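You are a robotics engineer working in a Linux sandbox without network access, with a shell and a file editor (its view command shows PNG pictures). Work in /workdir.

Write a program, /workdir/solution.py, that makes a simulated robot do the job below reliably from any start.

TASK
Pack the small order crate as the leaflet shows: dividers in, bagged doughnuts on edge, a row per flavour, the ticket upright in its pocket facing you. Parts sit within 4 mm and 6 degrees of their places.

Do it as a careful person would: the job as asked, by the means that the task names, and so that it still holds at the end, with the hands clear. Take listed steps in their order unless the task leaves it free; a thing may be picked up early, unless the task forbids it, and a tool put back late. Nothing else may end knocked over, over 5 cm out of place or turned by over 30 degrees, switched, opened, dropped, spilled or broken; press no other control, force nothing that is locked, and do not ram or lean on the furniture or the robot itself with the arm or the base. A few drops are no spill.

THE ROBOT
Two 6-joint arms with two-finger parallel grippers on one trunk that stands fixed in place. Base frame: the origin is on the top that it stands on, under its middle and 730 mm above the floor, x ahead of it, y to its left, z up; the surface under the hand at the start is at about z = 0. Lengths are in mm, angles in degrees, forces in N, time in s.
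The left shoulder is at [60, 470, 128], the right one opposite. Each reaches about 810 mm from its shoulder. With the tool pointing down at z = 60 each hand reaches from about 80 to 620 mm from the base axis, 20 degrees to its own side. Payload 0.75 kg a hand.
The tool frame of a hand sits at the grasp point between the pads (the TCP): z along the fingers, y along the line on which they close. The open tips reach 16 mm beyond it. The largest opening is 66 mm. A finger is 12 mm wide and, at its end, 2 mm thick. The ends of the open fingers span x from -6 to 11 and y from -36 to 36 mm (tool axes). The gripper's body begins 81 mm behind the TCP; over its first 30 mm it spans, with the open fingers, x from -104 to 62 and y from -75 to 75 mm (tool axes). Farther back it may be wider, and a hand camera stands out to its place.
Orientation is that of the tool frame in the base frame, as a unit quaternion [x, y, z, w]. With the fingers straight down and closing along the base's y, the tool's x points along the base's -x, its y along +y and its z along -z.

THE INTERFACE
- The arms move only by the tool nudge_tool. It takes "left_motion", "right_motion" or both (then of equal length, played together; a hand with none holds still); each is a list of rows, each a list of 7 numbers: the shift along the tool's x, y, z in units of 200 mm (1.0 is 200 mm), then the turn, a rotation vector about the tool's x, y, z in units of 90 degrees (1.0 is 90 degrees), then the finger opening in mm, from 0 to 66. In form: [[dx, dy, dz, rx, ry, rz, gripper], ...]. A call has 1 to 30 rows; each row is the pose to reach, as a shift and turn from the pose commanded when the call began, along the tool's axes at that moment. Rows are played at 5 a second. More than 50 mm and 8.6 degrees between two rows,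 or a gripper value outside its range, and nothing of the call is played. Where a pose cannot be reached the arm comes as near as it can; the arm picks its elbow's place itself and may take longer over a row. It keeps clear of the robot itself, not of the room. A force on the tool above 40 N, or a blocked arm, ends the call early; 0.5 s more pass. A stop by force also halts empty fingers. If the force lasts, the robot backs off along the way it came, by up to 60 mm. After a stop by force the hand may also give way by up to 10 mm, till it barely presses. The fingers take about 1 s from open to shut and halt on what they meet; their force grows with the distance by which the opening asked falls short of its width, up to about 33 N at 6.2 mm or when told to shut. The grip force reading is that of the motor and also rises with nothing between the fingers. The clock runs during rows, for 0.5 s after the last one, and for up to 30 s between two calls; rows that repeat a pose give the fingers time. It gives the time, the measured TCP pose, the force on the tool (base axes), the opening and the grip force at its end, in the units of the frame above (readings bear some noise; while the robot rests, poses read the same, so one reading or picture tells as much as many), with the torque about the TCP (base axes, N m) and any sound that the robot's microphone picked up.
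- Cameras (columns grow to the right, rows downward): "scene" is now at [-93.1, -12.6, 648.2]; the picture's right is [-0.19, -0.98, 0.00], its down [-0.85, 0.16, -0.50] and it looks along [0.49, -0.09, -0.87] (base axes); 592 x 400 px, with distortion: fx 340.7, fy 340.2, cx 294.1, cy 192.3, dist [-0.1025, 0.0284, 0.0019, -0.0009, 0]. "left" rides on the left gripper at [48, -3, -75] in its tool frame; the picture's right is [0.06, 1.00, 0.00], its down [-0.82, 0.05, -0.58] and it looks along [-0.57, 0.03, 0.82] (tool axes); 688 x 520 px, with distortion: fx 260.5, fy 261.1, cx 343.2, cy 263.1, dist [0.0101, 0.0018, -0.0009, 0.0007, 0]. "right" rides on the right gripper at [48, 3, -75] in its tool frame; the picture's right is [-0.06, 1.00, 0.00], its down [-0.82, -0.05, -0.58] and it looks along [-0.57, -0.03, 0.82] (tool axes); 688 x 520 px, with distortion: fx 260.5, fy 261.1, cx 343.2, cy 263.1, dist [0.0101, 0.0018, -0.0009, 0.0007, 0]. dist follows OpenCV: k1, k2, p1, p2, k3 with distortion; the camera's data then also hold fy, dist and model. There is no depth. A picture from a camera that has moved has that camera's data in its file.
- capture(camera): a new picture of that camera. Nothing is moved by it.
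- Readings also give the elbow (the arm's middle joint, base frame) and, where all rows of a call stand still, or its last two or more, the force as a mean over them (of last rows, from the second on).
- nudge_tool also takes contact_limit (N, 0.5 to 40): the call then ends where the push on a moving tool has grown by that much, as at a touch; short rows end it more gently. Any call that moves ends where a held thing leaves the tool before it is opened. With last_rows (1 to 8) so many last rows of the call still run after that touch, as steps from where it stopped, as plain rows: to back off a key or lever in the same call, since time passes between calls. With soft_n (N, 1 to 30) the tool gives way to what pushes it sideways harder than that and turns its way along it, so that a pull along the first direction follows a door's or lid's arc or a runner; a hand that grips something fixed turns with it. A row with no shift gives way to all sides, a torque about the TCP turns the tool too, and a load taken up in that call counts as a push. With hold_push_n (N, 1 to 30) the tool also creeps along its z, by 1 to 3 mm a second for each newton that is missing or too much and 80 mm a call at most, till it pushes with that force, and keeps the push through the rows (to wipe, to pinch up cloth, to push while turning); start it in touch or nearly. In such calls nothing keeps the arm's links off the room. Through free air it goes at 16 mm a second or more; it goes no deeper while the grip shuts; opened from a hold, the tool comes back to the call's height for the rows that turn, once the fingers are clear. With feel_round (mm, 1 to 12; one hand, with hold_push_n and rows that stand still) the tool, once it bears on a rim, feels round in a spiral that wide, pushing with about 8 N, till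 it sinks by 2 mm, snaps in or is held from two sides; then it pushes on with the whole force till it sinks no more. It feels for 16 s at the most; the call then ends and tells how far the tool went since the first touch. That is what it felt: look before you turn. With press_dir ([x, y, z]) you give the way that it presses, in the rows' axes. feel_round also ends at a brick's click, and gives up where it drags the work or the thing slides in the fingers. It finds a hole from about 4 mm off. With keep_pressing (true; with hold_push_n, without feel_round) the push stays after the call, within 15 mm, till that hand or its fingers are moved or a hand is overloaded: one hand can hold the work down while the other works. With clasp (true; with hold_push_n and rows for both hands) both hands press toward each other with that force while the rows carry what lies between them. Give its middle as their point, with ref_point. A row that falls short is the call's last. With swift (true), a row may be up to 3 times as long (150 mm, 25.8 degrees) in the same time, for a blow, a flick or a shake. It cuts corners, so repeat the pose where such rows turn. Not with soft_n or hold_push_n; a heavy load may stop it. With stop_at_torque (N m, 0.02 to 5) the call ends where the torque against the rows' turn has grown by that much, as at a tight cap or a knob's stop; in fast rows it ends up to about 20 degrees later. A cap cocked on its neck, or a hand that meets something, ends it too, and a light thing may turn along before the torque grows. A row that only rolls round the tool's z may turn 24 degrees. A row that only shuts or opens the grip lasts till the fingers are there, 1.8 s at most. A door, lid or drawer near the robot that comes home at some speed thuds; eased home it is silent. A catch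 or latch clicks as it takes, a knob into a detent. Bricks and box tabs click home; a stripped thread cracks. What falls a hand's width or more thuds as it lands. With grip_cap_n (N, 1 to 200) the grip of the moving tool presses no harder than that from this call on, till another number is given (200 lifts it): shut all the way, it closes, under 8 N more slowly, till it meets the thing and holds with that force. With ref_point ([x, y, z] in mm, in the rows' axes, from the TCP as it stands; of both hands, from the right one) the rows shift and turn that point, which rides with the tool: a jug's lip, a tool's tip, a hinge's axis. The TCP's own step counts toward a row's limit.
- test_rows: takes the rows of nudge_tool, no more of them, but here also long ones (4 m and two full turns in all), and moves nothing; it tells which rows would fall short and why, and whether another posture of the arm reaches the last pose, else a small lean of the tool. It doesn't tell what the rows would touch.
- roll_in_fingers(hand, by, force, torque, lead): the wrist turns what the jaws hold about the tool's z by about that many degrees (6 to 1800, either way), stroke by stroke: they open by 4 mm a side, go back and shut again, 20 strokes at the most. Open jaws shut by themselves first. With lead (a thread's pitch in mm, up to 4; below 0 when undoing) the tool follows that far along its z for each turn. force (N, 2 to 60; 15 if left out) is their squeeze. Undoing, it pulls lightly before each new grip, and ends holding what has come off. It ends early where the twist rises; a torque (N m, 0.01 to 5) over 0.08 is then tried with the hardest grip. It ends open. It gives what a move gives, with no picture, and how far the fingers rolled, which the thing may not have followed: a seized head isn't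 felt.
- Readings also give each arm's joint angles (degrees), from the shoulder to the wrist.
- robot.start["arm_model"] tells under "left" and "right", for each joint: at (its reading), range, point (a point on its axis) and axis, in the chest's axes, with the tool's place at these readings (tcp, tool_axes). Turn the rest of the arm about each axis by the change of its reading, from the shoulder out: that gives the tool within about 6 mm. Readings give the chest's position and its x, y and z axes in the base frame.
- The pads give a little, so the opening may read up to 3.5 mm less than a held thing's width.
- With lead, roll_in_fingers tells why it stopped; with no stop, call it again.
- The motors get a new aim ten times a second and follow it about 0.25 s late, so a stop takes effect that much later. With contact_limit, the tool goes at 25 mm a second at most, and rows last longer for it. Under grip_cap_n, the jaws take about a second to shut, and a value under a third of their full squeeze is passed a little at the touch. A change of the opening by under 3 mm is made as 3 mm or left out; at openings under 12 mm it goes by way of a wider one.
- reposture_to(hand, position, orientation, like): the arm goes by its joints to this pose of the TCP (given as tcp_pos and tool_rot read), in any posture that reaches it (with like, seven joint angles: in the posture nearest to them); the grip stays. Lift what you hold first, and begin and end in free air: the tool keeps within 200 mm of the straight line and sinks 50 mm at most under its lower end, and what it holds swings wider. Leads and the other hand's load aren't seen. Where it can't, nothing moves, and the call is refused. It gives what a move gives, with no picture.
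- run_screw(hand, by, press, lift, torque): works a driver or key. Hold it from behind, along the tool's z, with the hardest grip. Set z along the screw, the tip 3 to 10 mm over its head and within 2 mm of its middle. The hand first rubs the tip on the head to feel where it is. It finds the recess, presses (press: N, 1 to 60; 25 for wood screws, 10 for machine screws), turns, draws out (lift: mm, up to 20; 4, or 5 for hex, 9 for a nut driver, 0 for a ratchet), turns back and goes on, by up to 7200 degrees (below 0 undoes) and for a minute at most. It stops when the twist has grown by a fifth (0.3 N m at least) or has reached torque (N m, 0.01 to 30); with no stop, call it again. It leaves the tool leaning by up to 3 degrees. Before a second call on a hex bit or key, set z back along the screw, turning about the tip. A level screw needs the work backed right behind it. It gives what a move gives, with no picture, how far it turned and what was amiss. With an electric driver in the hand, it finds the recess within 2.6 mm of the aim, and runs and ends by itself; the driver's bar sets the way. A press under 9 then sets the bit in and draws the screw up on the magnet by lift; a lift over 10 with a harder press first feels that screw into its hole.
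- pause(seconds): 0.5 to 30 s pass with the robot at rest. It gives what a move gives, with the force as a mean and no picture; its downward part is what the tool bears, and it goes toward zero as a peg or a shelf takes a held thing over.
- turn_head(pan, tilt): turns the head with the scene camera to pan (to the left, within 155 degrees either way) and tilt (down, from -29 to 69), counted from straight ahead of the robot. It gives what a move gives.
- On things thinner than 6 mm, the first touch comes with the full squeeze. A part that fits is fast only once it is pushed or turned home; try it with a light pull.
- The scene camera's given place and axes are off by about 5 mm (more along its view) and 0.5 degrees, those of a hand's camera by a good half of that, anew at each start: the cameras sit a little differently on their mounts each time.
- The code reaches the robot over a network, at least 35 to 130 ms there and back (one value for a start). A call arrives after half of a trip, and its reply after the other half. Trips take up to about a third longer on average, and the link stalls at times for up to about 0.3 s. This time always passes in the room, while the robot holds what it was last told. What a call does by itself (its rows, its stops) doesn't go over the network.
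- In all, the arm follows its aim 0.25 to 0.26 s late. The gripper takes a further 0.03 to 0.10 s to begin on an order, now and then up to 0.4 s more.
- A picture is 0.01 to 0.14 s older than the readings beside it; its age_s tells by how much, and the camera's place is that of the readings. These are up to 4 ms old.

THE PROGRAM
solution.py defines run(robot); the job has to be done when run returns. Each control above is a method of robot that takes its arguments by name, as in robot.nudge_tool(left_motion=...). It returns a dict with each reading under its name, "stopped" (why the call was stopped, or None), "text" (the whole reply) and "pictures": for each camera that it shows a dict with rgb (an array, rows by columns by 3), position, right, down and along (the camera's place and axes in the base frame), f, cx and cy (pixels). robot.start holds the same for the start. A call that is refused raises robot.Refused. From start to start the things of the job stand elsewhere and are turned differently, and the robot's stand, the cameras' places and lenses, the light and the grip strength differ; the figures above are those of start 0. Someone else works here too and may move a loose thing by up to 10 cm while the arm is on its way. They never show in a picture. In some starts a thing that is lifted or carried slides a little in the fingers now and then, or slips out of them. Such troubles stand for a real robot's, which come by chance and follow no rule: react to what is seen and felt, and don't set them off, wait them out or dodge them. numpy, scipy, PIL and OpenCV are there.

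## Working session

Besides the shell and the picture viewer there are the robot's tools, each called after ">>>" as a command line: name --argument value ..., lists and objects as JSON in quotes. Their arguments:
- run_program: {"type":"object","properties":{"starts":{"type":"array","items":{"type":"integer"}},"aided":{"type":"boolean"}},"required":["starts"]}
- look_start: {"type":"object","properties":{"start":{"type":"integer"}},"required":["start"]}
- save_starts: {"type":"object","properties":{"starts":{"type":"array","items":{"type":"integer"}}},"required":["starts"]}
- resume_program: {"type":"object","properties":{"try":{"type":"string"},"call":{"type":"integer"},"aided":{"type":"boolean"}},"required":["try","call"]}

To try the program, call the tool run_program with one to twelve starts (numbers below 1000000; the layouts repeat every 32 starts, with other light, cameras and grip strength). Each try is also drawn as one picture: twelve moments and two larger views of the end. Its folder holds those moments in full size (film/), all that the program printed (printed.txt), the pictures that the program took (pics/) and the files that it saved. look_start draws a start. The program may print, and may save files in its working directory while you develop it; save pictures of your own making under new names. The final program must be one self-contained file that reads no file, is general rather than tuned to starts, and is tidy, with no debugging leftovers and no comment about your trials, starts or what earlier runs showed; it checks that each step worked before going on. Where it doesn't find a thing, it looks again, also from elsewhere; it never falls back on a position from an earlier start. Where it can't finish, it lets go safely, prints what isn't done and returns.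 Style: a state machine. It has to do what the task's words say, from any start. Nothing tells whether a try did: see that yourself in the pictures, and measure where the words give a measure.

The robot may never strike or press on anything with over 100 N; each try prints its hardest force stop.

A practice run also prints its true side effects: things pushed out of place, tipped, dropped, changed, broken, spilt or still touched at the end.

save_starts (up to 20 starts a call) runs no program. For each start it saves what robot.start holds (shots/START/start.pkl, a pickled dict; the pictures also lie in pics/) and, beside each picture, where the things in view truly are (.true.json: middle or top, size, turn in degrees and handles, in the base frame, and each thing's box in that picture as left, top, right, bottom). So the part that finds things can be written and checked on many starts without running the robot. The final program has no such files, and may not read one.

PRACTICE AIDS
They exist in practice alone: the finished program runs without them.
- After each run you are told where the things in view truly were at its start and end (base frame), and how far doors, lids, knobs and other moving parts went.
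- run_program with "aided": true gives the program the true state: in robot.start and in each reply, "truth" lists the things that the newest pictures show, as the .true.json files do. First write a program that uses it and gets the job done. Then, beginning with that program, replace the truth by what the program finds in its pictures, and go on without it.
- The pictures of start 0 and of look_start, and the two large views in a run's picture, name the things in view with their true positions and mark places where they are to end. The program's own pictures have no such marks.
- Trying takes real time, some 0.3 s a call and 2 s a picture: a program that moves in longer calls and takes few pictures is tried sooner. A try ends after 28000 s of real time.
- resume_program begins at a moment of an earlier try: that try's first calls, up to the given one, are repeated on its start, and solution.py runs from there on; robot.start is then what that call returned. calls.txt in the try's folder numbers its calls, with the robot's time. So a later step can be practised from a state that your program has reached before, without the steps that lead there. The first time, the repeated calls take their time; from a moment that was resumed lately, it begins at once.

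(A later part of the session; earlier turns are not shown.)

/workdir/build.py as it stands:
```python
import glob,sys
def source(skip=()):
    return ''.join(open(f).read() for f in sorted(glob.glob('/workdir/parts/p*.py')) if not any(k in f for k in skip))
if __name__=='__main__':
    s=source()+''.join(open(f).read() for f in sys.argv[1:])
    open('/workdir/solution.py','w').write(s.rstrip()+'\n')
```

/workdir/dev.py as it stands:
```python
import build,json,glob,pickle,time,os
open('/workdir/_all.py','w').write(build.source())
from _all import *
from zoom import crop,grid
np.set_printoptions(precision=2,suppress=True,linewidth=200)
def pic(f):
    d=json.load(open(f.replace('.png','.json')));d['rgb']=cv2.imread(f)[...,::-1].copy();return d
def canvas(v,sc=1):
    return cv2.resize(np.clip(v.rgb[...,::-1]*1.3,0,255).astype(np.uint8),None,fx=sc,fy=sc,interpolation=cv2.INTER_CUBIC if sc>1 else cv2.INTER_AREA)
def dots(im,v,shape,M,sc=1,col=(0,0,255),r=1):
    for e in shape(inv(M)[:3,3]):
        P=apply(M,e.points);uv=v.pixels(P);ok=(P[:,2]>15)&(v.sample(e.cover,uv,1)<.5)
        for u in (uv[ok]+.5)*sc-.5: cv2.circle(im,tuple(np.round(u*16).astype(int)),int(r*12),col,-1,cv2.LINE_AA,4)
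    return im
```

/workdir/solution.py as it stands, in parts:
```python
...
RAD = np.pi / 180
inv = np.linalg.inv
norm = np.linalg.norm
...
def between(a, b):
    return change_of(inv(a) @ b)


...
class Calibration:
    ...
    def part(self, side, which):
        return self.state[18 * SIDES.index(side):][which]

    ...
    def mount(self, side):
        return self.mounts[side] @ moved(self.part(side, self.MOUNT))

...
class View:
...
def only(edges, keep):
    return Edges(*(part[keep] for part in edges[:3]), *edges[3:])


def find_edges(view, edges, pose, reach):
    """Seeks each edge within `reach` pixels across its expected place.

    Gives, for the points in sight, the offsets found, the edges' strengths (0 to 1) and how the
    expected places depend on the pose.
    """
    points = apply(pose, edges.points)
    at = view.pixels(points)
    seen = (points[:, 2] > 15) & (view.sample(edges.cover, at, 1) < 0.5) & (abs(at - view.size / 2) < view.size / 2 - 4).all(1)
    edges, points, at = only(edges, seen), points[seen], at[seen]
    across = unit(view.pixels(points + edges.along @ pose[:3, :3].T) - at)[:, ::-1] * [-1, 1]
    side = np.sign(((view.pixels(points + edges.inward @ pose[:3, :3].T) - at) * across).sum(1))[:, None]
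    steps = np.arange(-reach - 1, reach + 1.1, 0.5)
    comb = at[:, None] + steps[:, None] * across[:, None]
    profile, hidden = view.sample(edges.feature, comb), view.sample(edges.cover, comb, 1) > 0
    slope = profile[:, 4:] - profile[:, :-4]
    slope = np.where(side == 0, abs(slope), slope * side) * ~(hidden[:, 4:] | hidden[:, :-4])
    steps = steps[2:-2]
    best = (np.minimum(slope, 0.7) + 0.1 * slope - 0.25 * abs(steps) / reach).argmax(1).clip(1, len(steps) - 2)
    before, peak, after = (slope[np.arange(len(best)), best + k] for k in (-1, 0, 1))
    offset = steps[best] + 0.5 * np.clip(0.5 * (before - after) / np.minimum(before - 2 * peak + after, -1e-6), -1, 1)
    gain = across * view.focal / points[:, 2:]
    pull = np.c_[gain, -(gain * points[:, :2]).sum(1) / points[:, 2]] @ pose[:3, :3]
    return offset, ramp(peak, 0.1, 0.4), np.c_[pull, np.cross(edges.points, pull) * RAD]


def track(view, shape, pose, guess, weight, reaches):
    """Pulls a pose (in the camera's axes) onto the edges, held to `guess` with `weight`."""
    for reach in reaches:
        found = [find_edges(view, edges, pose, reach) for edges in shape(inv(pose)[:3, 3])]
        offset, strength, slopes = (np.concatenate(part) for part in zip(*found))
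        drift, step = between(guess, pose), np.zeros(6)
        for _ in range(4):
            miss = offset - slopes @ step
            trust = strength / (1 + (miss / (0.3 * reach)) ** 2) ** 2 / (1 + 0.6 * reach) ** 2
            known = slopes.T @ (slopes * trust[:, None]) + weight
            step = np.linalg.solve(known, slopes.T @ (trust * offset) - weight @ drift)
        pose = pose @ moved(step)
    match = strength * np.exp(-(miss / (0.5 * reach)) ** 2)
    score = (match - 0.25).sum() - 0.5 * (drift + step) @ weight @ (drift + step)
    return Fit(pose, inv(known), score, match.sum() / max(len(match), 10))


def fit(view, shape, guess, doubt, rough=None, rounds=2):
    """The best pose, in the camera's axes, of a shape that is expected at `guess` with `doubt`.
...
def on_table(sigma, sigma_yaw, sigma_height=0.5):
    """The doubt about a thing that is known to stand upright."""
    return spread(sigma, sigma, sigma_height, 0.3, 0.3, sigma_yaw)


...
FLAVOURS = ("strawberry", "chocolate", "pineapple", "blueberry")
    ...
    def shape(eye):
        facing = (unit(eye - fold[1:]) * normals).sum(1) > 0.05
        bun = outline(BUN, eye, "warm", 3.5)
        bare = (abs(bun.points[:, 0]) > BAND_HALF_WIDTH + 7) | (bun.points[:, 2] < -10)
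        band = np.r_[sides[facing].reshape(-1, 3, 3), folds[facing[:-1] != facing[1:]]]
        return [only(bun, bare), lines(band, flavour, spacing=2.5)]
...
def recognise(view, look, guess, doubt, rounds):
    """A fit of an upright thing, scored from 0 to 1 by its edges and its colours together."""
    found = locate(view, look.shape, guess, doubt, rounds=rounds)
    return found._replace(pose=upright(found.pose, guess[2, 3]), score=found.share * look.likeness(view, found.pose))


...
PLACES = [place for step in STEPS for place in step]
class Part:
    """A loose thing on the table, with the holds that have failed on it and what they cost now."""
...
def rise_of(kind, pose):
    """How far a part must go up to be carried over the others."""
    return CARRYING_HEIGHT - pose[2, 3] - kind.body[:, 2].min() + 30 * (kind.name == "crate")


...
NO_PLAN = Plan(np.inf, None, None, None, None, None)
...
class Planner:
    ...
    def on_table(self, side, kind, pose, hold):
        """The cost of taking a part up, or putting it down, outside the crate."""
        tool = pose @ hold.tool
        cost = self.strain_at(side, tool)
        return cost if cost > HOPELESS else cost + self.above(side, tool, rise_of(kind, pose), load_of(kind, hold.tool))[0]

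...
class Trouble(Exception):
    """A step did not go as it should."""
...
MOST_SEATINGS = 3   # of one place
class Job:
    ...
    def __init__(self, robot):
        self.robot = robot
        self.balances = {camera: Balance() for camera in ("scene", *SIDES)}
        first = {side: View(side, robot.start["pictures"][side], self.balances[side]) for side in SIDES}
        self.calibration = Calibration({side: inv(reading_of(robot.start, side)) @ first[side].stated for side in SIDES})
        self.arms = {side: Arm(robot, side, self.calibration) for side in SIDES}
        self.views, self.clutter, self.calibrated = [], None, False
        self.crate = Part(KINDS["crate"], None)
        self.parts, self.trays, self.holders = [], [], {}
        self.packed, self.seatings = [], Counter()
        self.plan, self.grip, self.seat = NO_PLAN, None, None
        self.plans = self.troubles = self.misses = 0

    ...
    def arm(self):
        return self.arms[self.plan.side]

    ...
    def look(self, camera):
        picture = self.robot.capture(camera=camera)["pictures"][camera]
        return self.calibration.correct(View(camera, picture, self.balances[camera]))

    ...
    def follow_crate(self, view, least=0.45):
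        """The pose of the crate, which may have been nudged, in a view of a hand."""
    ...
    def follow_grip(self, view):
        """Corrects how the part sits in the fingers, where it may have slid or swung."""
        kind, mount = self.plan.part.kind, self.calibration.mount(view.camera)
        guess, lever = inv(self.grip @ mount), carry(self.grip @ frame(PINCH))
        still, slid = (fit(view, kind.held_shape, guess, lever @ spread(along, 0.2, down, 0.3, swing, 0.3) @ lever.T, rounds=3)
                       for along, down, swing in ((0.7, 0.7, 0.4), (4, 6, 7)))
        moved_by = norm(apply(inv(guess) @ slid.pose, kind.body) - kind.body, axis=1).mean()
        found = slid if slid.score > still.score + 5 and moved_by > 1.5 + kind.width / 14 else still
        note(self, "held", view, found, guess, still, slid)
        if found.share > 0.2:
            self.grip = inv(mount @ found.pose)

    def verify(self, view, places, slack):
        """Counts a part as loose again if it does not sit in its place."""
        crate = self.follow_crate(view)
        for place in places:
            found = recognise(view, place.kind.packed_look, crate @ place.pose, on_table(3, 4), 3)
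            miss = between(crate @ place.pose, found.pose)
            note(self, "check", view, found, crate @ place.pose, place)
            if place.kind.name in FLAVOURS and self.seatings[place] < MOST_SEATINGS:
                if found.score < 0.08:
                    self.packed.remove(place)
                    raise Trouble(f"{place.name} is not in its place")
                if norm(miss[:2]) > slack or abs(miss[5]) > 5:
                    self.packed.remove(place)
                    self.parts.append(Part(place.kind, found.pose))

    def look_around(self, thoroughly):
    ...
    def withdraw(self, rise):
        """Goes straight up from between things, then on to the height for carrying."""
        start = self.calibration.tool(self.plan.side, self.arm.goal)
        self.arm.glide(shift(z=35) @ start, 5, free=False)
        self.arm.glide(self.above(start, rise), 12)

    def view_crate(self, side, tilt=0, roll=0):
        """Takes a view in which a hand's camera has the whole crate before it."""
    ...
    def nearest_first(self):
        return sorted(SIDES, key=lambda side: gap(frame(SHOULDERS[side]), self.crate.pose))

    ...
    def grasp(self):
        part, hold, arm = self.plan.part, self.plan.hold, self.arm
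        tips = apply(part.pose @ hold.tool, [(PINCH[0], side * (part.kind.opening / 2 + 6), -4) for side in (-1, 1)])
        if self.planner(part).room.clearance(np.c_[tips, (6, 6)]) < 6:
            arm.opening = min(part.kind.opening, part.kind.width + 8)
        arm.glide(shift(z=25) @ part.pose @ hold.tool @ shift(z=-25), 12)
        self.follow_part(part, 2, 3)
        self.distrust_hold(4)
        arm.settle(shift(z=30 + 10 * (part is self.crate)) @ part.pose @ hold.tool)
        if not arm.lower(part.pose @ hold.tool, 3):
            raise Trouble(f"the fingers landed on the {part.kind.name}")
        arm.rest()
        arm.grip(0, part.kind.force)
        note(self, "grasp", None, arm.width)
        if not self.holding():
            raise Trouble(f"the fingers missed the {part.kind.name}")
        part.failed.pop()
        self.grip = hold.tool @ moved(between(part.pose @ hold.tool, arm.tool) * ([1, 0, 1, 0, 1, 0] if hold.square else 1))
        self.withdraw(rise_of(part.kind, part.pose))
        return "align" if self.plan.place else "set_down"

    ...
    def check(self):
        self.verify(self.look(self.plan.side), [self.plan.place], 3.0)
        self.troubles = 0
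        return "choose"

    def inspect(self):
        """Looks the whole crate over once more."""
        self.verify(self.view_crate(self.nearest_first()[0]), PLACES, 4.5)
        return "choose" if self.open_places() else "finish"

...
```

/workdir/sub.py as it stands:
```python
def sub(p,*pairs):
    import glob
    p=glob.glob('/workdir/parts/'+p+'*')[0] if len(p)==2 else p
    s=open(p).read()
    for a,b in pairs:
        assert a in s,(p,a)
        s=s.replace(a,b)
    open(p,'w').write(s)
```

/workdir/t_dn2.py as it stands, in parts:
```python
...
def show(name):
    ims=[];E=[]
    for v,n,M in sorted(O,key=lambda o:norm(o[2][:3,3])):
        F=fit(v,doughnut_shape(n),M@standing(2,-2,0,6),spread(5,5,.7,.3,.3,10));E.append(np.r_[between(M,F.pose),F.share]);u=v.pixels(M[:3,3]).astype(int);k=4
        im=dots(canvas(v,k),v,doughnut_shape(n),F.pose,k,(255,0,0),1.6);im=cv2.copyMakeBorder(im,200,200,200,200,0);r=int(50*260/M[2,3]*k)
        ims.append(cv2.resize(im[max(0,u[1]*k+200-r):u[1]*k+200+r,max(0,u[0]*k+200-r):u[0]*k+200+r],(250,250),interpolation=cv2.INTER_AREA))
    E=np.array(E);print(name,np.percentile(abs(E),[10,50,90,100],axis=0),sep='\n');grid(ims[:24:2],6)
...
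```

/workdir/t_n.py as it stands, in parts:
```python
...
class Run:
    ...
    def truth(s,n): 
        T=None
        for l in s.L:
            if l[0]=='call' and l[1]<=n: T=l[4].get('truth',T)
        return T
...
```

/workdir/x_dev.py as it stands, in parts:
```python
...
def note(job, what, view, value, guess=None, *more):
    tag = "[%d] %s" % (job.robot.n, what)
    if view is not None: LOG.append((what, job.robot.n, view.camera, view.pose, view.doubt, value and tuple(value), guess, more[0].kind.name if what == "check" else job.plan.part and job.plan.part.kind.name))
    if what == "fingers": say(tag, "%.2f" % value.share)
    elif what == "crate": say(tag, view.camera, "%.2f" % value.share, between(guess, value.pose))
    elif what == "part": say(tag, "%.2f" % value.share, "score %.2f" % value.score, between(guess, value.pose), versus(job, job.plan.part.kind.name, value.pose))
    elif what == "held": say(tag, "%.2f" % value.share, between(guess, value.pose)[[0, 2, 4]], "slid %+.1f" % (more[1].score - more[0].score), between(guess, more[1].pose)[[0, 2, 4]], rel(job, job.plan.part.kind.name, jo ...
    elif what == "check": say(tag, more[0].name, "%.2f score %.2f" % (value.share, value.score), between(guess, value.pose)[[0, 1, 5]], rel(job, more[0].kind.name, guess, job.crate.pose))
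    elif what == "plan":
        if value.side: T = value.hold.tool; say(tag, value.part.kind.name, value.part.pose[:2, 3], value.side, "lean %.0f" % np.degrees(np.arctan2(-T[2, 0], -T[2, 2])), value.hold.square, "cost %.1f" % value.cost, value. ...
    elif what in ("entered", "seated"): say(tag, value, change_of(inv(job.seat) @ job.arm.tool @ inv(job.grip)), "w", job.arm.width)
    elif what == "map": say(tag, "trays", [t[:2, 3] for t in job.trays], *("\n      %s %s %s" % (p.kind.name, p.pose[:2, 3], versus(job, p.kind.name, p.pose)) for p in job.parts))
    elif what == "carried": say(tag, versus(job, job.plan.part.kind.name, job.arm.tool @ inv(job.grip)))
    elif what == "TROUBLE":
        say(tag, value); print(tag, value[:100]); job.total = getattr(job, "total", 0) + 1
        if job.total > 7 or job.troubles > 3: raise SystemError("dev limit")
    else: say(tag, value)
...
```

View /workdir/pics/a.png

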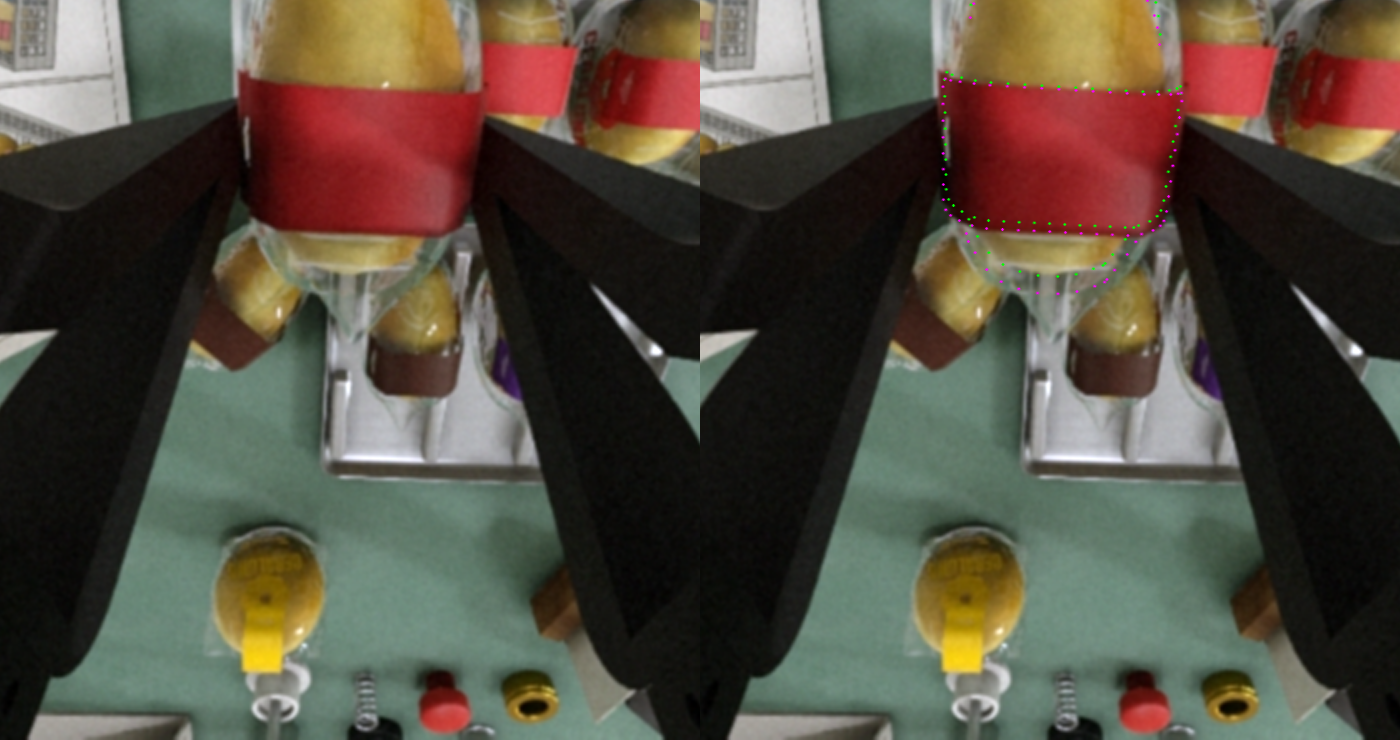

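```bash
cd /workdir && export OMP_NUM_THREADS=1 OPENBLAS_NUM_THREADS=1 && python - <<'E'
from sub import sub
sub('p3',('''    Gives, for the points in sight, the offsets found, the edges' strengths (0 to 1) and how the
    expected places depend on the pose.''','''    Gives, for the points in sight, the offsets found, the edges' strengths (0 to 1), how the
    expected places depend on the pose, and those points' edges.'''),
('''np.c_[pull, np.cross(edges.points, pull) * RAD]
''','''np.c_[pull, np.cross(edges.points, pull) * RAD], edges


def tailored(view, shape, pose):
    """The edges of a shape that show clearly at this pose (in the camera's axes), moved to where they show."""
    clear = []
    for edges in shape(inv(pose)[:3, 3]):
        offset, strength, slopes, edges = find_edges(view, edges, pose, 8)
        way = slopes[:, :3] / norm(slopes[:, :3], axis=1, keepdims=True) ** 2
        clear.append(only(edges._replace(points=edges.points + offset[:, None] * way), strength > 0.6))
    return lambda eye: clear
'''),
('found = [find_edges(view, edges, pose, reach) for','found = [find_edges(view, edges, pose, reach)[:3] for'))
sub('p8',('''        self.plan, self.grip, self.seat = NO_PLAN, None, None
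''','''        self.plan, self.grip, self.held_shape, self.seat = NO_PLAN, None, None, None
'''),
('fit(view, kind.held_shape, guess,','fit(view, self.held_shape, guess,'),
('moved_by > 1.5 + kind.width / 14','moved_by > 1.7 + kind.width / 40'),
('''        self.withdraw(rise_of(part.kind, part.pose))
        return "align" if''','''        self.held_shape = part.kind.held_shape
        if part.kind.name in FLAVOURS:
            view = self.look(arm.side)
            note(self, "reference", view, None, inv(self.grip @ self.calibration.mount(arm.side)))
            self.held_shape = tailored(view, self.held_shape, inv(self.grip @ self.calibration.mount(arm.side)))
        self.withdraw(rise_of(part.kind, part.pose))
        return "align" if'''),
('''    def verify(self, view, places, slack):
        """Counts a part as loose again if it does not sit in its place."""
        crate = self.follow_crate(view)
        for place in places:
            found = recognise(view, place.kind.packed_look, crate @ place.pose, on_table(3, 4), 3)
            miss = between(crate @ place.pose, found.pose)
            note(self, "check", view, found, crate @ place.pose, place)
            if place.kind.name in FLAVOURS and self.seatings[place] < MOST_SEATINGS:
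                if found.score < 0.08:
                    self.packed.remove(place)
                    raise Trouble(f"{place.name} is not in its place")
                if norm(miss[:2]) > slack or abs(miss[5]) > 5:
                    self.packed.remove(place)
                    self.parts.append(Part(place.kind, found.pose))
''','''    def verify(self, views, places, slack):
        """Counts a part as loose again if it does not sit in its place, going by the view that shows it best."""
        crates = [self.follow_crate(view) for view in views]
        for place in places:
            seats = [crate @ place.pose for crate in crates]
            fits = [recognise(view, place.kind.packed_look, seat, on_table(3, 4), 3) for view, seat in zip(views, seats)]
            best = np.argmax([found.score for found in fits])
            miss = between(seats[best], fits[best].pose)
            note(self, "check", views[best], fits[best], seats[best], place)
            if fits[best].score < 0.08:
                self.packed.remove(place)
                raise Trouble(f"{place.name} is not in its place")
            if (norm(miss[:2]) > slack or abs(miss[5]) > 5) and self.seatings[place] < MOST_SEATINGS:
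                self.packed.remove(place)
                self.parts.append(Part(place.kind, fits[best].pose))
'''),
('self.verify(self.look(self.plan.side), [self.plan.place], 3.0)','self.verify([self.look(self.plan.side)], [self.plan.place], 3.0)'),
('''        self.verify(self.view_crate(self.nearest_first()[0]), PLACES, 4.5)
''','''        side = self.nearest_first()[0]
        self.arms[side].opening = 66
        self.verify([self.view_crate(side, tilt, roll) for tilt, roll in ((10, 35), (-10, -35))], PLACES, 4.0)
'''))
sub('/workdir/x_dev.py',('''    elif what == "map"''','''    elif what == "reference": pass
    elif what == "map"'''))
E
python build.py x_dev.py; python -c "import ast;ast.parse(open('solution.py').read())"
```

```text
(no output)
```

>>> run_program --starts '[9,10,12,18]' --aided true

```text
start 9: the program ran to its end; ended at 901 s after 392 calls; force stops 0; side effects: none; picture: runs/016_start9/film.png
truly, at the start (base frame, mm): small order crate middle [237.0, -128.0, 37.0], turned 162.0 degrees; sealed strawberry doughnut middle [383.0, 338.0, 36.0], turned -26.0 degrees; sealed strawberry doughnut middle [514.0, 158.0, 36.0], turned 62.0 degrees; sealed strawberry doughnut middle [450.0, -199.0, 36.0], turned 123.0 degrees; sealed chocolate doughnut middle [147.0, 74.0, 36.0], turned 126.0 degrees; sealed chocolate doughnut middle [455.0, -85.0, 36.0], turned -50.0 degrees; sealed chocolate doughnut middle [157.0, -355.0, 36.0], turned 140.0 degrees; sealed pineapple doughnut middle [183.0, 342.0, 36.0], turned -147.0 degrees; sealed pineapple doughnut middle [463.0, -294.0, 36.0], turned 39.0 degrees; sealed pineapple doughnut middle [373.0, -631.0, 36.0], turned -132.0 degrees; crate divider middle [367.0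, -505.0, 46.0], turned -78.0 degrees; crate divider middle [375.0, -544.0, 46.0], turned -78.0 degrees; order ticket middle [292.0, 281.0, 39.0], turned -87.0 degrees; piston middle [448.0, 450.0, 62.0], turned -90.0 degrees; pump barrel middle [448.0, 530.0, 38.0], turned -90.0 degrees; return spring middle [378.0, 450.0, 15.0], turned -90.0 degrees
truly, at the end (base frame, mm): small order crate middle [214.0, -124.0, 37.0], turned -90.0 degrees; sealed strawberry doughnut middle [210.0, -41.0, 40.0], turned -90.0 degrees; sealed strawberry doughnut middle [154.0, -41.0, 40.0], turned -90.0 degrees; sealed strawberry doughnut middle [268.0, -42.0, 40.0], turned -91.0 degrees; sealed chocolate doughnut middle [267.0, -123.0, 40.0], turned -90.0 degrees; sealed chocolate doughnut middle [153.0, -124.0, 40.0], turned -91.0 degrees; sealed chocolate doughnut middle [174.0, -305.0, 21.0], turned 135.0 degrees; sealed pineapple doughnut middle [183.0, 342.0, 36.0], turned -147.0 degrees; sealed pineapple doughnut middle [463.0, -294.0, 36.0], turned 39.0 degrees; sealed pineapple doughnut middle [373.0, -631.0, 36.0], turned -132.0 degrees; crate divider middle [211.0, -166.0, 42.0], turned -90.0 degrees; crate divider middle [211.0, -83.0, 42.0], turned -90.0 degrees; order ticket middle [292.0, 281.0, 39.0], turned -87.0 degrees; piston middle [448.0, 450.0, 62.0], turned -90.0 degrees; pump barrel middle [448.0, 530.0, 38.0], turned -90.0 degrees; return spring middle [378.0, 450.0, 15.0], turned -90.0 degrees
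[242] TROUBLE grasp: the chocolate is not where it was
[253] TROUBLE choose: no chocolate is in sight
[298] TROUBLE choose: no chocolate is in sight
[345] TROUBLE choose: no chocolate is in sight
[392] TROUBLE choose: no chocolate is in sight
^^^^^^^^^^^^^^^^
SystemError: dev limit

1.0/0 1.0/0 0.9/0 0.9/0 1.3/1 0.9/1 56.5/0 1.3/0 321.5/51 267.1/51 214.0/51 407.3/3
cpu 247

start 10: the program ran to its end; ended at 218 s after 112 calls; force stops 0; side effects: oc divider is still touched; picture: runs/016_start10/film.png
truly, at the start (base frame, mm): small order crate middle [303.0, -48.0, 37.0], turned -178.0 degrees; sealed strawberry doughnut middle [115.0, -44.0, 36.0], turned 81.0 degrees; sealed strawberry doughnut middle [450.0, 238.0, 36.0], turned 4.0 degrees; sealed strawberry doughnut middle [419.0, -232.0, 36.0], turned -108.0 degrees; sealed chocolate doughnut middle [171.0, 347.0, 36.0], turned 121.0 degrees; sealed chocolate doughnut middle [70.0, 218.0, 36.0], turned -75.0 degrees; sealed chocolate doughnut middle [12.0, -291.0, 36.0], turned 57.0 degrees; sealed pineapple doughnut middle [408.0, 391.0, 36.0], turned 178.0 degrees; sealed pineapple doughnut middle [221.0, -225.0, 40.0], turned -90.0 degrees; sealed pineapple doughnut middle [383.0, -529.0, 36.0], turned 162.0 degrees; crate divider middle [275.0, -393.0, 46.0], turned -90.0 degrees; crate divider middle [274.0, -433.0, 46.0], turned -90.0 degrees; order ticket middle [248.0, 382.0, 39.0], turned -90.0 degrees; piston middle [398.0, 550.0, 62.0], turned -90.0 degrees; sealed blueberry doughnut middle [335.0, -309.0, 40.0], turned -90.0 degrees; divider holder middle [275.0, -413.0, 13.0], turned -90.0 degrees
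truly, at the end (base frame, mm): small order crate middle [304.0, -19.0, 37.0], turned -90.0 degrees; sealed strawberry doughnut middle [115.0, -44.0, 36.0], turned 81.0 degrees; sealed strawberry doughnut middle [450.0, 238.0, 36.0], turned 4.0 degrees; sealed strawberry doughnut middle [419.0, -232.0, 36.0], turned -108.0 degrees; sealed chocolate doughnut middle [171.0, 347.0, 36.0], turned 121.0 degrees; sealed chocolate doughnut middle [70.0, 218.0, 36.0], turned -75.0 degrees; sealed chocolate doughnut middle [12.0, -291.0, 36.0], turned 57.0 degrees; sealed pineapple doughnut middle [408.0, 391.0, 36.0], turned 178.0 degrees; sealed pineapple doughnut middle [221.0, -225.0, 40.0], turned -90.0 degrees; sealed pineapple doughnut middle [383.0, -529.0, 36.0], turned 162.0 degrees; crate divider middle [275.0, -394.0, 46.0], turned -90.0 degrees; crate divider middle [452.0, -472.0, 327.0], turned -91.0 degrees; order ticket middle [248.0, 382.0, 39.0], turned -90.0 degrees; piston middle [398.0, 550.0, 62.0], turned -90.0 degrees; return spring middle [328.0, 550.0, 15.0], turned -90.0 degrees; pump barrel middle [398.0, 630.0, 38.0], turned -90.0 degrees
[58] TROUBLE align: the right arm cannot reach there
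[66] TROUBLE align: the right arm cannot reach there
[81] TROUBLE align: the right arm cannot reach there
[97] TROUBLE align: the right arm cannot reach there
[112] TROUBLE align: the right arm cannot reach there
^^^^^^^^^^^^^^^^
SystemError: dev limit

417.3/0 334.5/0 167.9/9 214.7/9 197.1/86 293.7/15 330.6/15 372.6/15 125.0/0 146.5/0 183.7/0 430.4/0
cpu 51

start 12: the program ran to its end; ended at 798 s after 389 calls; force stops 0; side effects: none; picture: runs/016_start12/film.png
truly, at the start (base frame, mm): small order crate middle [301.0, -22.0, 37.0], turned -86.0 degrees; sealed strawberry doughnut middle [488.0, 402.0, 36.0], turned -144.0 degrees; sealed strawberry doughnut middle [39.0, 241.0, 36.0], turned -72.0 degrees; sealed strawberry doughnut middle [397.0, -208.0, 36.0], turned 99.0 degrees; sealed chocolate doughnut middle [-8.0, 95.0, 36.0], turned 8.0 degrees; sealed chocolate doughnut middle [335.0, 185.0, 40.0], turned -90.0 degrees; sealed chocolate doughnut middle [221.0, -309.0, 40.0], turned -90.0 degrees; sealed pineapple doughnut middle [451.0, 276.0, 36.0], turned -125.0 degrees; sealed pineapple doughnut middle [110.0, -30.0, 36.0], turned 118.0 degrees; sealed pineapple doughnut middle [112.0, -218.0, 36.0], turned -71.0 degrees; crate divider middle [322.0, -435.0, 46.0], turned -58.0 degrees; crate divider middle [343.0, -469.0, 46.0], turned -58.0 degrees; order ticket middle [247.0, 392.0, 39.0], turned -107.0 degrees; sealed blueberry doughnut middle [278.0, 185.0, 40.0], turned -90.0 degrees; sealed blueberry doughnut middle [335.0, -309.0, 40.0], turned -90.0 degrees; ribbed steel tray middle [278.0, -267.0, 8.0], turned -90.0 degrees
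truly, at the end (base frame, mm): small order crate middle [302.0, -21.0, 37.0], turned -86.0 degrees; sealed strawberry doughnut middle [349.0, 65.0, 40.0], turned 94.0 degrees; sealed strawberry doughnut middle [293.0, 61.0, 40.0], turned 94.0 degrees; sealed strawberry doughnut middle [236.0, 59.0, 40.0], turned 94.0 degrees; sealed chocolate doughnut middle [300.0, -21.0, 40.0], turned 94.0 degrees; sealed chocolate doughnut middle [242.0, -25.0, 40.0], turned 93.0 degrees; sealed chocolate doughnut middle [356.0, -18.0, 40.0], turned 93.0 degrees; sealed pineapple doughnut middle [246.0, -108.0, 40.0], turned 93.0 degrees; sealed pineapple doughnut middle [361.0, -100.0, 40.0], turned -87.0 degrees; sealed pineapple doughnut middle [305.0, -104.0, 40.0], turned 93.0 degrees; crate divider middle [301.0, -63.0, 42.0], turned -86.0 degrees; crate divider middle [296.0, 19.0, 42.0], turned 94.0 degrees; order ticket middle [396.0, -16.0, 79.0], turned -87.0 degrees; divider holder middle [332.0, -452.0, 13.0], turned -57.0 degrees; sealed blueberry doughnut middle [335.0, -309.0, 40.0], turned -90.0 degrees; ticket holder middle [246.0, 392.0, 12.0], turned -107.0 degrees
The crate is packed.
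1.4/0 0.9/0 1.6/0 0.9/0 1.1/0 0.8/1 1.7/0 1.2/1 1.6/1 1.0/1 0.7/1 1.9/1
cpu 78

start 18: the program ran to its end; ended at 1059 s after 556 calls; force stops 0; side effects: none; picture: runs/016_start18/film.png
truly, at the start (base frame, mm): small order crate middle [239.0, -183.0, 37.0], turned 170.0 degrees; sealed strawberry doughnut middle [187.0, 107.0, 36.0], turned -80.0 degrees; sealed strawberry doughnut middle [456.0, -154.0, 36.0], turned 80.0 degrees; sealed strawberry doughnut middle [381.0, -661.0, 36.0], turned -16.0 degrees; sealed chocolate doughnut middle [429.0, 204.0, 36.0], turned 12.0 degrees; sealed chocolate doughnut middle [113.0, -17.0, 36.0], turned 167.0 degrees; sealed chocolate doughnut middle [472.0, -316.0, 36.0], turned 116.0 degrees; sealed pineapple doughnut middle [466.0, 23.0, 36.0], turned -178.0 degrees; sealed pineapple doughnut middle [148.0, -346.0, 36.0], turned -78.0 degrees; sealed pineapple doughnut middle [328.0, -459.0, 40.0], turned -90.0 degrees; crate divider middle [261.0, -544.0, 46.0], turned -95.0 degrees; crate divider middle [257.0, -584.0, 46.0], turned -95.0 degrees; order ticket middle [193.0, 220.0, 39.0], turned -85.0 degrees; sealed blueberry doughnut middle [385.0, -459.0, 40.0], turned -90.0 degrees; pump barrel middle [448.0, 480.0, 38.0], turned -90.0 degrees; piston middle [448.0, 400.0, 62.0], turned -90.0 degrees
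truly, at the end (base frame, mm): small order crate middle [288.0, -188.0, 37.0], turned -89.0 degrees; sealed strawberry doughnut middle [284.0, -106.0, 40.0], turned -89.0 degrees; sealed strawberry doughnut middle [227.0, -105.0, 40.0], turned 91.0 degrees; sealed strawberry doughnut middle [340.0, -102.0, 40.0], turned 91.0 degrees; sealed chocolate doughnut middle [284.0, -189.0, 40.0], turned -89.0 degrees; sealed chocolate doughnut middle [226.0, -189.0, 40.0], turned 90.0 degrees; sealed chocolate doughnut middle [341.0, -186.0, 40.0], turned 91.0 degrees; sealed pineapple doughnut middle [342.0, -272.0, 40.0], turned 91.0 degrees; sealed pineapple doughnut middle [285.0, -272.0, 40.0], turned 90.0 degrees; sealed pineapple doughnut middle [229.0, -273.0, 40.0], turned 91.0 degrees; crate divider middle [283.0, -146.0, 42.0], turned 91.0 degrees; crate divider middle [284.0, -229.0, 42.0], turned 91.0 degrees; order ticket middle [382.0, -187.0, 79.0], turned -89.0 degrees; sealed blueberry doughnut middle [385.0, -459.0, 40.0], turned -90.0 degrees; pump barrel middle [448.0, 480.0, 38.0], turned -90.0 degrees; piston middle [448.0, 400.0, 62.0], turned -90.0 degrees
[346] TROUBLE align: the right arm was stopped (stopped: stopped in row 10 (right hand): the held thing left the t
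[505] TROUBLE align: the crate is not where it was
The crate is packed.
1.2/0 1.5/0 1.6/0 1.5/0 2.2/0 1.7/1 1.3/0 1.4/0 1.2/0 1.5/1 2.3/0 1.3/0
cpu 107
```

```bash
cd /workdir && awk -F'[][]' '$2>=225 && $2<=253' runs/016_start9/notes.txt | grep -v "^   " | cut -c1-170; echo; sed -n '/\] plan divider/,$p' runs/016_start10/notes.txt | grep -v "^      " | cut -c1-200 | head -24; echo; grep -E -B7 -A14 "TROUBLE" runs/016_start18/notes.txt | grep -v "^      "| cut -c1-200; grep -h "held" runs/016_start1[28]/notes.txt | cut -c1-130
```

```text
[227] crate right 0.78 [ 0.1 -0.  -0.1 -0.   0.  -0. ]
[227] held 0.61 [ 0. -0. -0.] slid -0.0 [ 0. -0. -0.] true-err [0.7 0.5 0.5 1. ] tilt 0
[230] hover [ 1.1  0.5 -0.4 -0.1 -0.2 -0.1]
[231] entered True [ 0.4  0.6 68.3 -0.1  0.  -0.1] w 40.7
[232] seated True [ 0.7  0.8  0.8 -0.1  0.1 -0.1] w 40.7
[237] crate right 0.81 [-0.3 -0.  -0.1 -0.   0.  -0. ]
[237] check the near chocolate doughnut 0.50 score 0.40 [-0.5 -0.7  0.1] true-err [-0.1  0.4 -0.7  1. ] tilt 0
[237] plan chocolate [ 155.5 -349.8] right lean 30 True cost 0.7 the middle chocolate doughnut true-err [ 4.4 -3.   0.  -9.4] tilt 0
[239] part 0.57 score 0.48 [-4.3  0.1  0.   0.   0.  10. ] true-err [ 0.3 -2.2  0.   0.6] tilt 0
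[242] part 0.00 score 0.00 [-0.  0.  0.  0.  0. -0.] true-err [-22.9  45.2  15.    5.6] tilt 90
[242] TROUBLE grasp: the chocolate is not where it was
[253] crate scene 0.47 [-0.1 -0.2  0.2  0.1  0.  -0. ]
[253] map trays [array([330.7, 125. ]), array([ 332.2, -368.7])] 
[253] TROUBLE choose: no chocolate is in sight

[45] plan divider [ 272.3 -434.1] right lean 0 True cost 0.0 the left divider true-err [-1.7 -1.1  0.  -0.6] tilt 0
[48] part 0.70 score 0.70 [3.2 0.8 0.  0.  0.  0.4] true-err [ 1.6 -0.3  0.  -0.2] tilt 0
[51] part 0.74 score 0.74 [ 0.4  0.2  0.   0.   0.  -0.1] true-err [ 2.  -0.1  0.  -0.3] tilt 0
[56] grasp 2.9
[58] TROUBLE align: the right arm cannot reach there
[66] crate scene 0.46 [ 0.1 -0.3 -0.1  0.  -0.   0. ]
[66] TROUBLE align: the right arm cannot reach there
[81] crate scene 0.47 [ 0.1 -0.3  0.1  0.  -0.   0. ]
[81] TROUBLE align: the right arm cannot reach there
[97] crate scene 0.47 [ 0.1 -0.1  0.1  0.  -0.  -0. ]
[97] TROUBLE align: the right arm cannot reach there
[112] crate scene 0.46 [ 0.1 -0.2  0.   0.  -0.  -0. ]
[112] TROUBLE align: the right arm cannot reach there
^
  File "solution.py", line 1097, in follow
    raise Trouble(f"the {self.side} arm cannot reach there")
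<run_path>.Trouble: the right arm cannot reach there

During handling of the above exception, another exception occurred:

Traceback (most recent call last):
  File "solution.py", line 1703, in run
    try: _run(spy)
  File "solution.py", line 1639, in run

[330] crate right 0.75 [-0.3 -0.2  0.1  0.   0.  -0. ]
[330] check the near chocolate doughnut 0.51 score 0.45 [ 0.1 -1.2 -0.5] true-err [ 0.   0.5 -0.7  1. ] tilt 0
[330] plan chocolate [ 470.9 -312.4] right lean 0 True cost 0.0 the middle chocolate doughnut true-err [ 3.7 -0.5  0.   3.4] tilt 0
[333] part 0.58 score 0.58 [-1.9  4.2  0.   0.   0.  -2.5] true-err [1.5 3.6 0.  0.9] tilt 0
[336] part 0.55 score 0.53 [-0.2  0.5  0.   0.   0.  -0.3] true-err [1.3 4.1 0.  0.7] tilt 0
[341] grasp 40.6
  reply nudge_tool {'heard': 'thud', 'stopped in row 10 (right hand)': 'the held thing left the tool; the commanded pose is now the measured one'}
[346] TROUBLE align: the right arm was stopped (stopped: stopped in row 10 (right hand): the held thing left the tool; the commanded pose is now the measured one)
[356] crate scene 0.51 [ 0.  -0.4  0.5  0.1  0.  -0.2]
[356] map trays [array([337.8,  42.1]), array([ 326.1, -410.4])] 
[356] plan chocolate [ 281.6 -185.5] right lean 0 True cost 0.0 the far chocolate doughnut true-err [0.6 2.3 0.  1.8] tilt 0
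[358] part 0.48 score 0.42 [ 0.9  1.5  0.   0.   0.  -1.5] true-err [1.5 3.9 0.  0.2] tilt 0
[361] part 0.49 score 0.40 [0.1 0.2 0.  0.  0.  0.2] true-err [1.6 4.1 0.  0.5] tilt 0
[366] grasp 40.6
--
[489] check the middle pineapple doughnut 0.52 score 0.52 [ 1.2 -0.5 -0.4] true-err [-0.9 -0.1 -0.6  1. ] tilt 0
[489] plan pineapple [462.8  17.6] right lean 30 True cost 2.2 the far pineapple doughnut true-err [  3.4   5.3   0.  -12.3] tilt 0
[491] part 0.44 score 0.43 [ 0.9 -4.7  0.   0.   0.  10.7] true-err [ 3.3  0.5  0.  -1.6] tilt 0
[494] part 0.51 score 0.51 [ 0.4 -0.2  0.   0.   0.   0.8] true-err [ 3.6  0.3  0.  -0.8] tilt 0
[499] grasp 40.8
[505] crate right 0.44 [ 0.2  0.8 -0.2  0.  -0.  -0.1]
[505] crate right 0.44 [ 0.2  0.8 -0.2  0.  -0.  -0.1]
[505] TROUBLE align: the crate is not where it was
[513] crate scene 0.50 [-0.3 -0.4  0.6  0.1 -0.  -0.1]
[516] crate right 0.68 [ 0.1  0.3  0.  -0.  -0.   0.2]
[516] held 0.66 [0.1 0.  0. ] slid +1.7 [0.6 0.3 0.4] true-err [ 0.4 -0.1 -0.1  0. ] tilt 0
[519] hover [-0.   0.6 -1.5  0.1 -0.2 -0.2]
[520] entered True [ 0.1 -0.2 66.8  0.2  0.1 -0.1] w 40.8
[521] seated True [-1.3 -0.5 -0.1 -0.3  0.1  0. ] w 40.9
[526] crate right 0.74 [ 0.3  0.1  0.4 -0.1 -0.  -0. ]
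[526] check the far pineapple doughnut 0.39 score 0.36 [ 1.8 -0.2 -1.1] true-err [-1.9 -0.1 -0.3  0. ] tilt 0
[526] plan ticket [192.6 223.6] right lean 40 True cost 1.6 the ticket true-err [-3.6 -0.1  0.   0.1] tilt 0
[529] part 0.67 score 0.47 [ 1.6 -3.9  0.   0.   0.  -0.1] true-err [-2. -4.  0.  0.] tilt 0
[532] part 0.60 score 0.51 [-0.1 -0.2  0.   0.   0.  -0.2] true-err [-2.1 -4.2  0.  -0.2] tilt 0
[537] grasp 0.8
[541] crate right 0.65 [-0.3  0.4 -0.1  0.  -0.  -0. ]
[541] held 0.27 [ 0.  -0.1 -0. ] slid +11.9 [ 0.2 -0.9 -0.4] true-err [-1.1 -0.2 -0.5  0.4] tilt 0
[40] held 0.47 [-0.2 -1.6  1.1] slid +9.1 [-0.2 -1.6  1.1] true-err [-0.1 -0.8  0.6  0.1] tilt 0
[65] held 0.51 [ 1.1 -1.1 -0.9] slid +10.1 [ 1.1 -1.1 -0.9] true-err [-0.   0.1  2.  -0.1] tilt 1
[100] held 0.65 [-0.  -0.1  0. ] slid +2.1 [-0.  -0.4  0.3] true-err [-0.2 -0.9  0.5  0.7] tilt 0
[126] held 0.76 [ 0.1 -0.1  0. ] slid +0.2 [ 0.1 -0.2  0.1] true-err [-0.2 -0.4  0.1  0.3] tilt 1
[152] held 0.81 [ 0.  -0.1  0. ] slid +0.5 [ 0.  -0.1  0.1] true-err [-1.3 -0.7  1.4 -0.9] tilt 1
[178] held 0.54 [-0.  0.  0.] slid -0.7 [-0.2 -0.2  0.6] true-err [-1.3 -0.2  0.   0. ] tilt 0
[206] held 0.47 [-0.  0.  0.] slid -0.6 [-0.1  0.1  0.3] true-err [0.2 0.4 0.2 0.6] tilt 0
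[231] held 0.59 [ 0.2 -0.2 -0. ] slid +2.2 [ 0.5 -0.2 -0.3] true-err [0.4 0.2 0.8 1.3] tilt 1
[261] held 0.64 [-0.   0.1  0. ] slid +1.0 [-0.3  0.5  0.2] true-err [ 0.7 -0.3 -1.1 -0.4] tilt 0
[288] held 0.70 [-0. -0. -0.] slid +0.1 [ 0.1 -0.1 -0.1] true-err [-0.9  0.7 -1.7  1.1] tilt 1
[315] held 0.68 [-0.1  0.   0. ] slid +0.3 [-0.2  0.2  0.1] true-err [-0.3  0.5 -1.7 -0.1] tilt 0
[342] held 0.56 [ 0.1  0.1 -0. ] slid -0.5 [ 0.1  0.1 -0.3] true-err [-0.2  0.2 -0.6  1. ] tilt 1
[372] held 0.83 [-0.5 -0.4  0.1] slid +2.0 [-0.3 -0.8  0.4] true-err [-1.3 -0.6  1.1 -0.1] tilt 0
[63] held 0.55 [-0.3 -0.2 -0.1] slid +0.5 [-0.4 -0.7  0.2] true-err [ 0.3 -1.1 -1.   0.6] tilt 0
[89] held 0.55 [-0.1 -0.4 -0.2] slid +0.8 [-0.1 -0.7 -0.1] true-err [ 1.3 -1.5 -0.8  0.6] tilt 1
[103] held 0.03 [-0. -0.  0.] slid +4.8 [-1.5 -0.5  0. ] true-err [  6.7   0.  -18.1  -0.4] tilt 22
[121] held 0.02 [-0.  0.  0.] slid +3.7 [-1.9 -0.7 -0.4] true-err [  7.    0.1 -20.3  -0.5] tilt 25
[135] held 0.04 [-0. -0.  0.] slid +4.3 [-2.2 -0.4  0. ] true-err [  6.5  -0.4 -20.8   0.1] tilt 25
[151] held 0.02 [-0.  0.  0.] slid +3.9 [-2.2 -0.3  0. ] true-err [  6.3  -0.4 -20.5   0.1] tilt 25
[165] held 0.03 [-0.  0.  0.] slid +3.9 [-2.1 -0.5 -0. ] true-err [  6.3  -0.8 -20.8   0. ] tilt 25
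[179] held 0.02 [-0.  0.  0.] slid +4.1 [-2.2 -0.4 -0.1] true-err [  7.3  -0.3 -21.5  -0.6] tilt 26
[196] held 0.03 [-0.  0.  0.] slid +3.9 [-2.3 -0.1  0. ] true-err [ 12.2   3.  -20.3  -0.2] tilt 25
[217] held 0.41 [ 0.1 -0.2 -0.1] slid +3.4 [-2.3 -1.3  0.1] true-err [ 1.2 -1.2 -1.  -0. ] tilt 0
[242] held 0.79 [ 0.1 -0.1 -0. ] slid +0.8 [ 0.3 -0.3 -0.2] true-err [-0.9  0.9 -0.5 -0.4] tilt 1
[270] held 0.84 [-0.  -0.1  0. ] slid +0.0 [-0.  -0.1  0. ] true-err [ 0.7 -0.2 -0.6  0.1] tilt 1
[295] held 0.67 [ 0.5 -6.4 -1.4] slid +32.4 [ 0.5 -6.4 -1.4] true-err [0.5 1.5 6.2 0.3] tilt 1
[320] held 0.36 [-0.1 -0.   0. ] slid +0.5 [-0.1 -0.1  0.1] true-err [ 0.4  0.1 -0.1  0.9] tilt 0
  reply nudge_tool {'heard': 'thud', 'stopped in row 10 (right hand)': 'the held thing left the tool; the commanded pose is now th
[346] TROUBLE align: the right arm was stopped (stopped: stopped in row 10 (right hand): the held thing left the tool; the command
[371] held 0.47 [ 0. -0.  0.] slid +0.5 [-0.2  0.   0.4] true-err [0.5 0.5 0.1 0.2] tilt 1
[397] held 0.69 [ 0. -0. -0.] slid +0.2 [ 0.1 -0.1 -0. ] true-err [ 2.1 -1.1  0.9  1. ] tilt 1
[421] held 0.60 [ 0.1 -3.4 -1.5] slid +11.9 [ 0.1 -3.4 -1.5] true-err [-1.4  0.7  3.6 -0.2] tilt 1
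[448] held 0.58 [-0.8 -2.6  0.8] slid +33.1 [-0.8 -2.6  0.8] true-err [-0.3  1.   3.1  0.3] tilt 1
[475] held 0.62 [-0. -0. -0.] slid +0.2 [-0.2  0.2  0. ] true-err [-0.2  0.7 -0.9  2. ] tilt 1
[516] held 0.66 [0.1 0.  0. ] slid +1.7 [0.6 0.3 0.4] true-err [ 0.4 -0.1 -0.1  0. ] tilt 0
[541] held 0.27 [ 0.  -0.1 -0. ] slid +11.9 [ 0.2 -0.9 -0.4] true-err [-1.1 -0.2 -0.5  0.4] tilt 0
```

```bash
cd /workdir && export OMP_NUM_THREADS=1 OPENBLAS_NUM_THREADS=1 && cat > t_tr.py <<'E'
from t_n import *
R=Run(sys.argv[1]);name=sys.argv[2];a,b=int(sys.argv[3]),int(sys.argv[4]);side=sys.argv[5]
for l in R.L:
    if l[0]=='call' and a<=l[1]<=b:
        r=l[4];T=[t for t in R.truth(l[1]) if name in t['name']]
        p=r.get(side+'_tcp_pos')
        if p is None: continue
        t=min(T,key=lambda t:norm(np.array(t['centre'])-p)) if T else {}
        print(l[1],l[2][:7],r['time_s'],np.array(p),np.array(r[side+'_ft_force']),r[side+'_grip_width'],t.get('centre'),t.get('yaw'),t.get('tilt'),t.get('size'),r.get('heard',''))
E
python t_tr.py 016_start9 chocolate 237 244 right; python t_n.py 016_start9 239 242
```

```text
238 nudge_t 493.3 [ 141.4 -328.4  178.1] [0.3 2.7 0.7] 55.9 [157.0, -355.0, 36.0] 140.0 0 [72.0, 41.0, 72.0] 
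241 nudge_t 495.8 [ 150.  -343.5  118.3] [0.8 2.7 0.6] 55.9 [174.0, -305.0, 21.0] 135.0 90 [72.0, 41.0, 72.0] 
243 nudge_t 497.0 [ 150.  -343.7  118.1] [-0.4 -0.4 -1.1] 55.9 [174.0, -305.0, 21.0] 135.0 90 [72.0, 41.0, 72.0] 
244 nudge_t 499.1 [ 148.8 -344.2  152.1] [ 0.5 -0.7 -1.9] 55.9 [174.0, -305.0, 21.0] 135.0 90 [72.0, 41.0, 72.0] 
```

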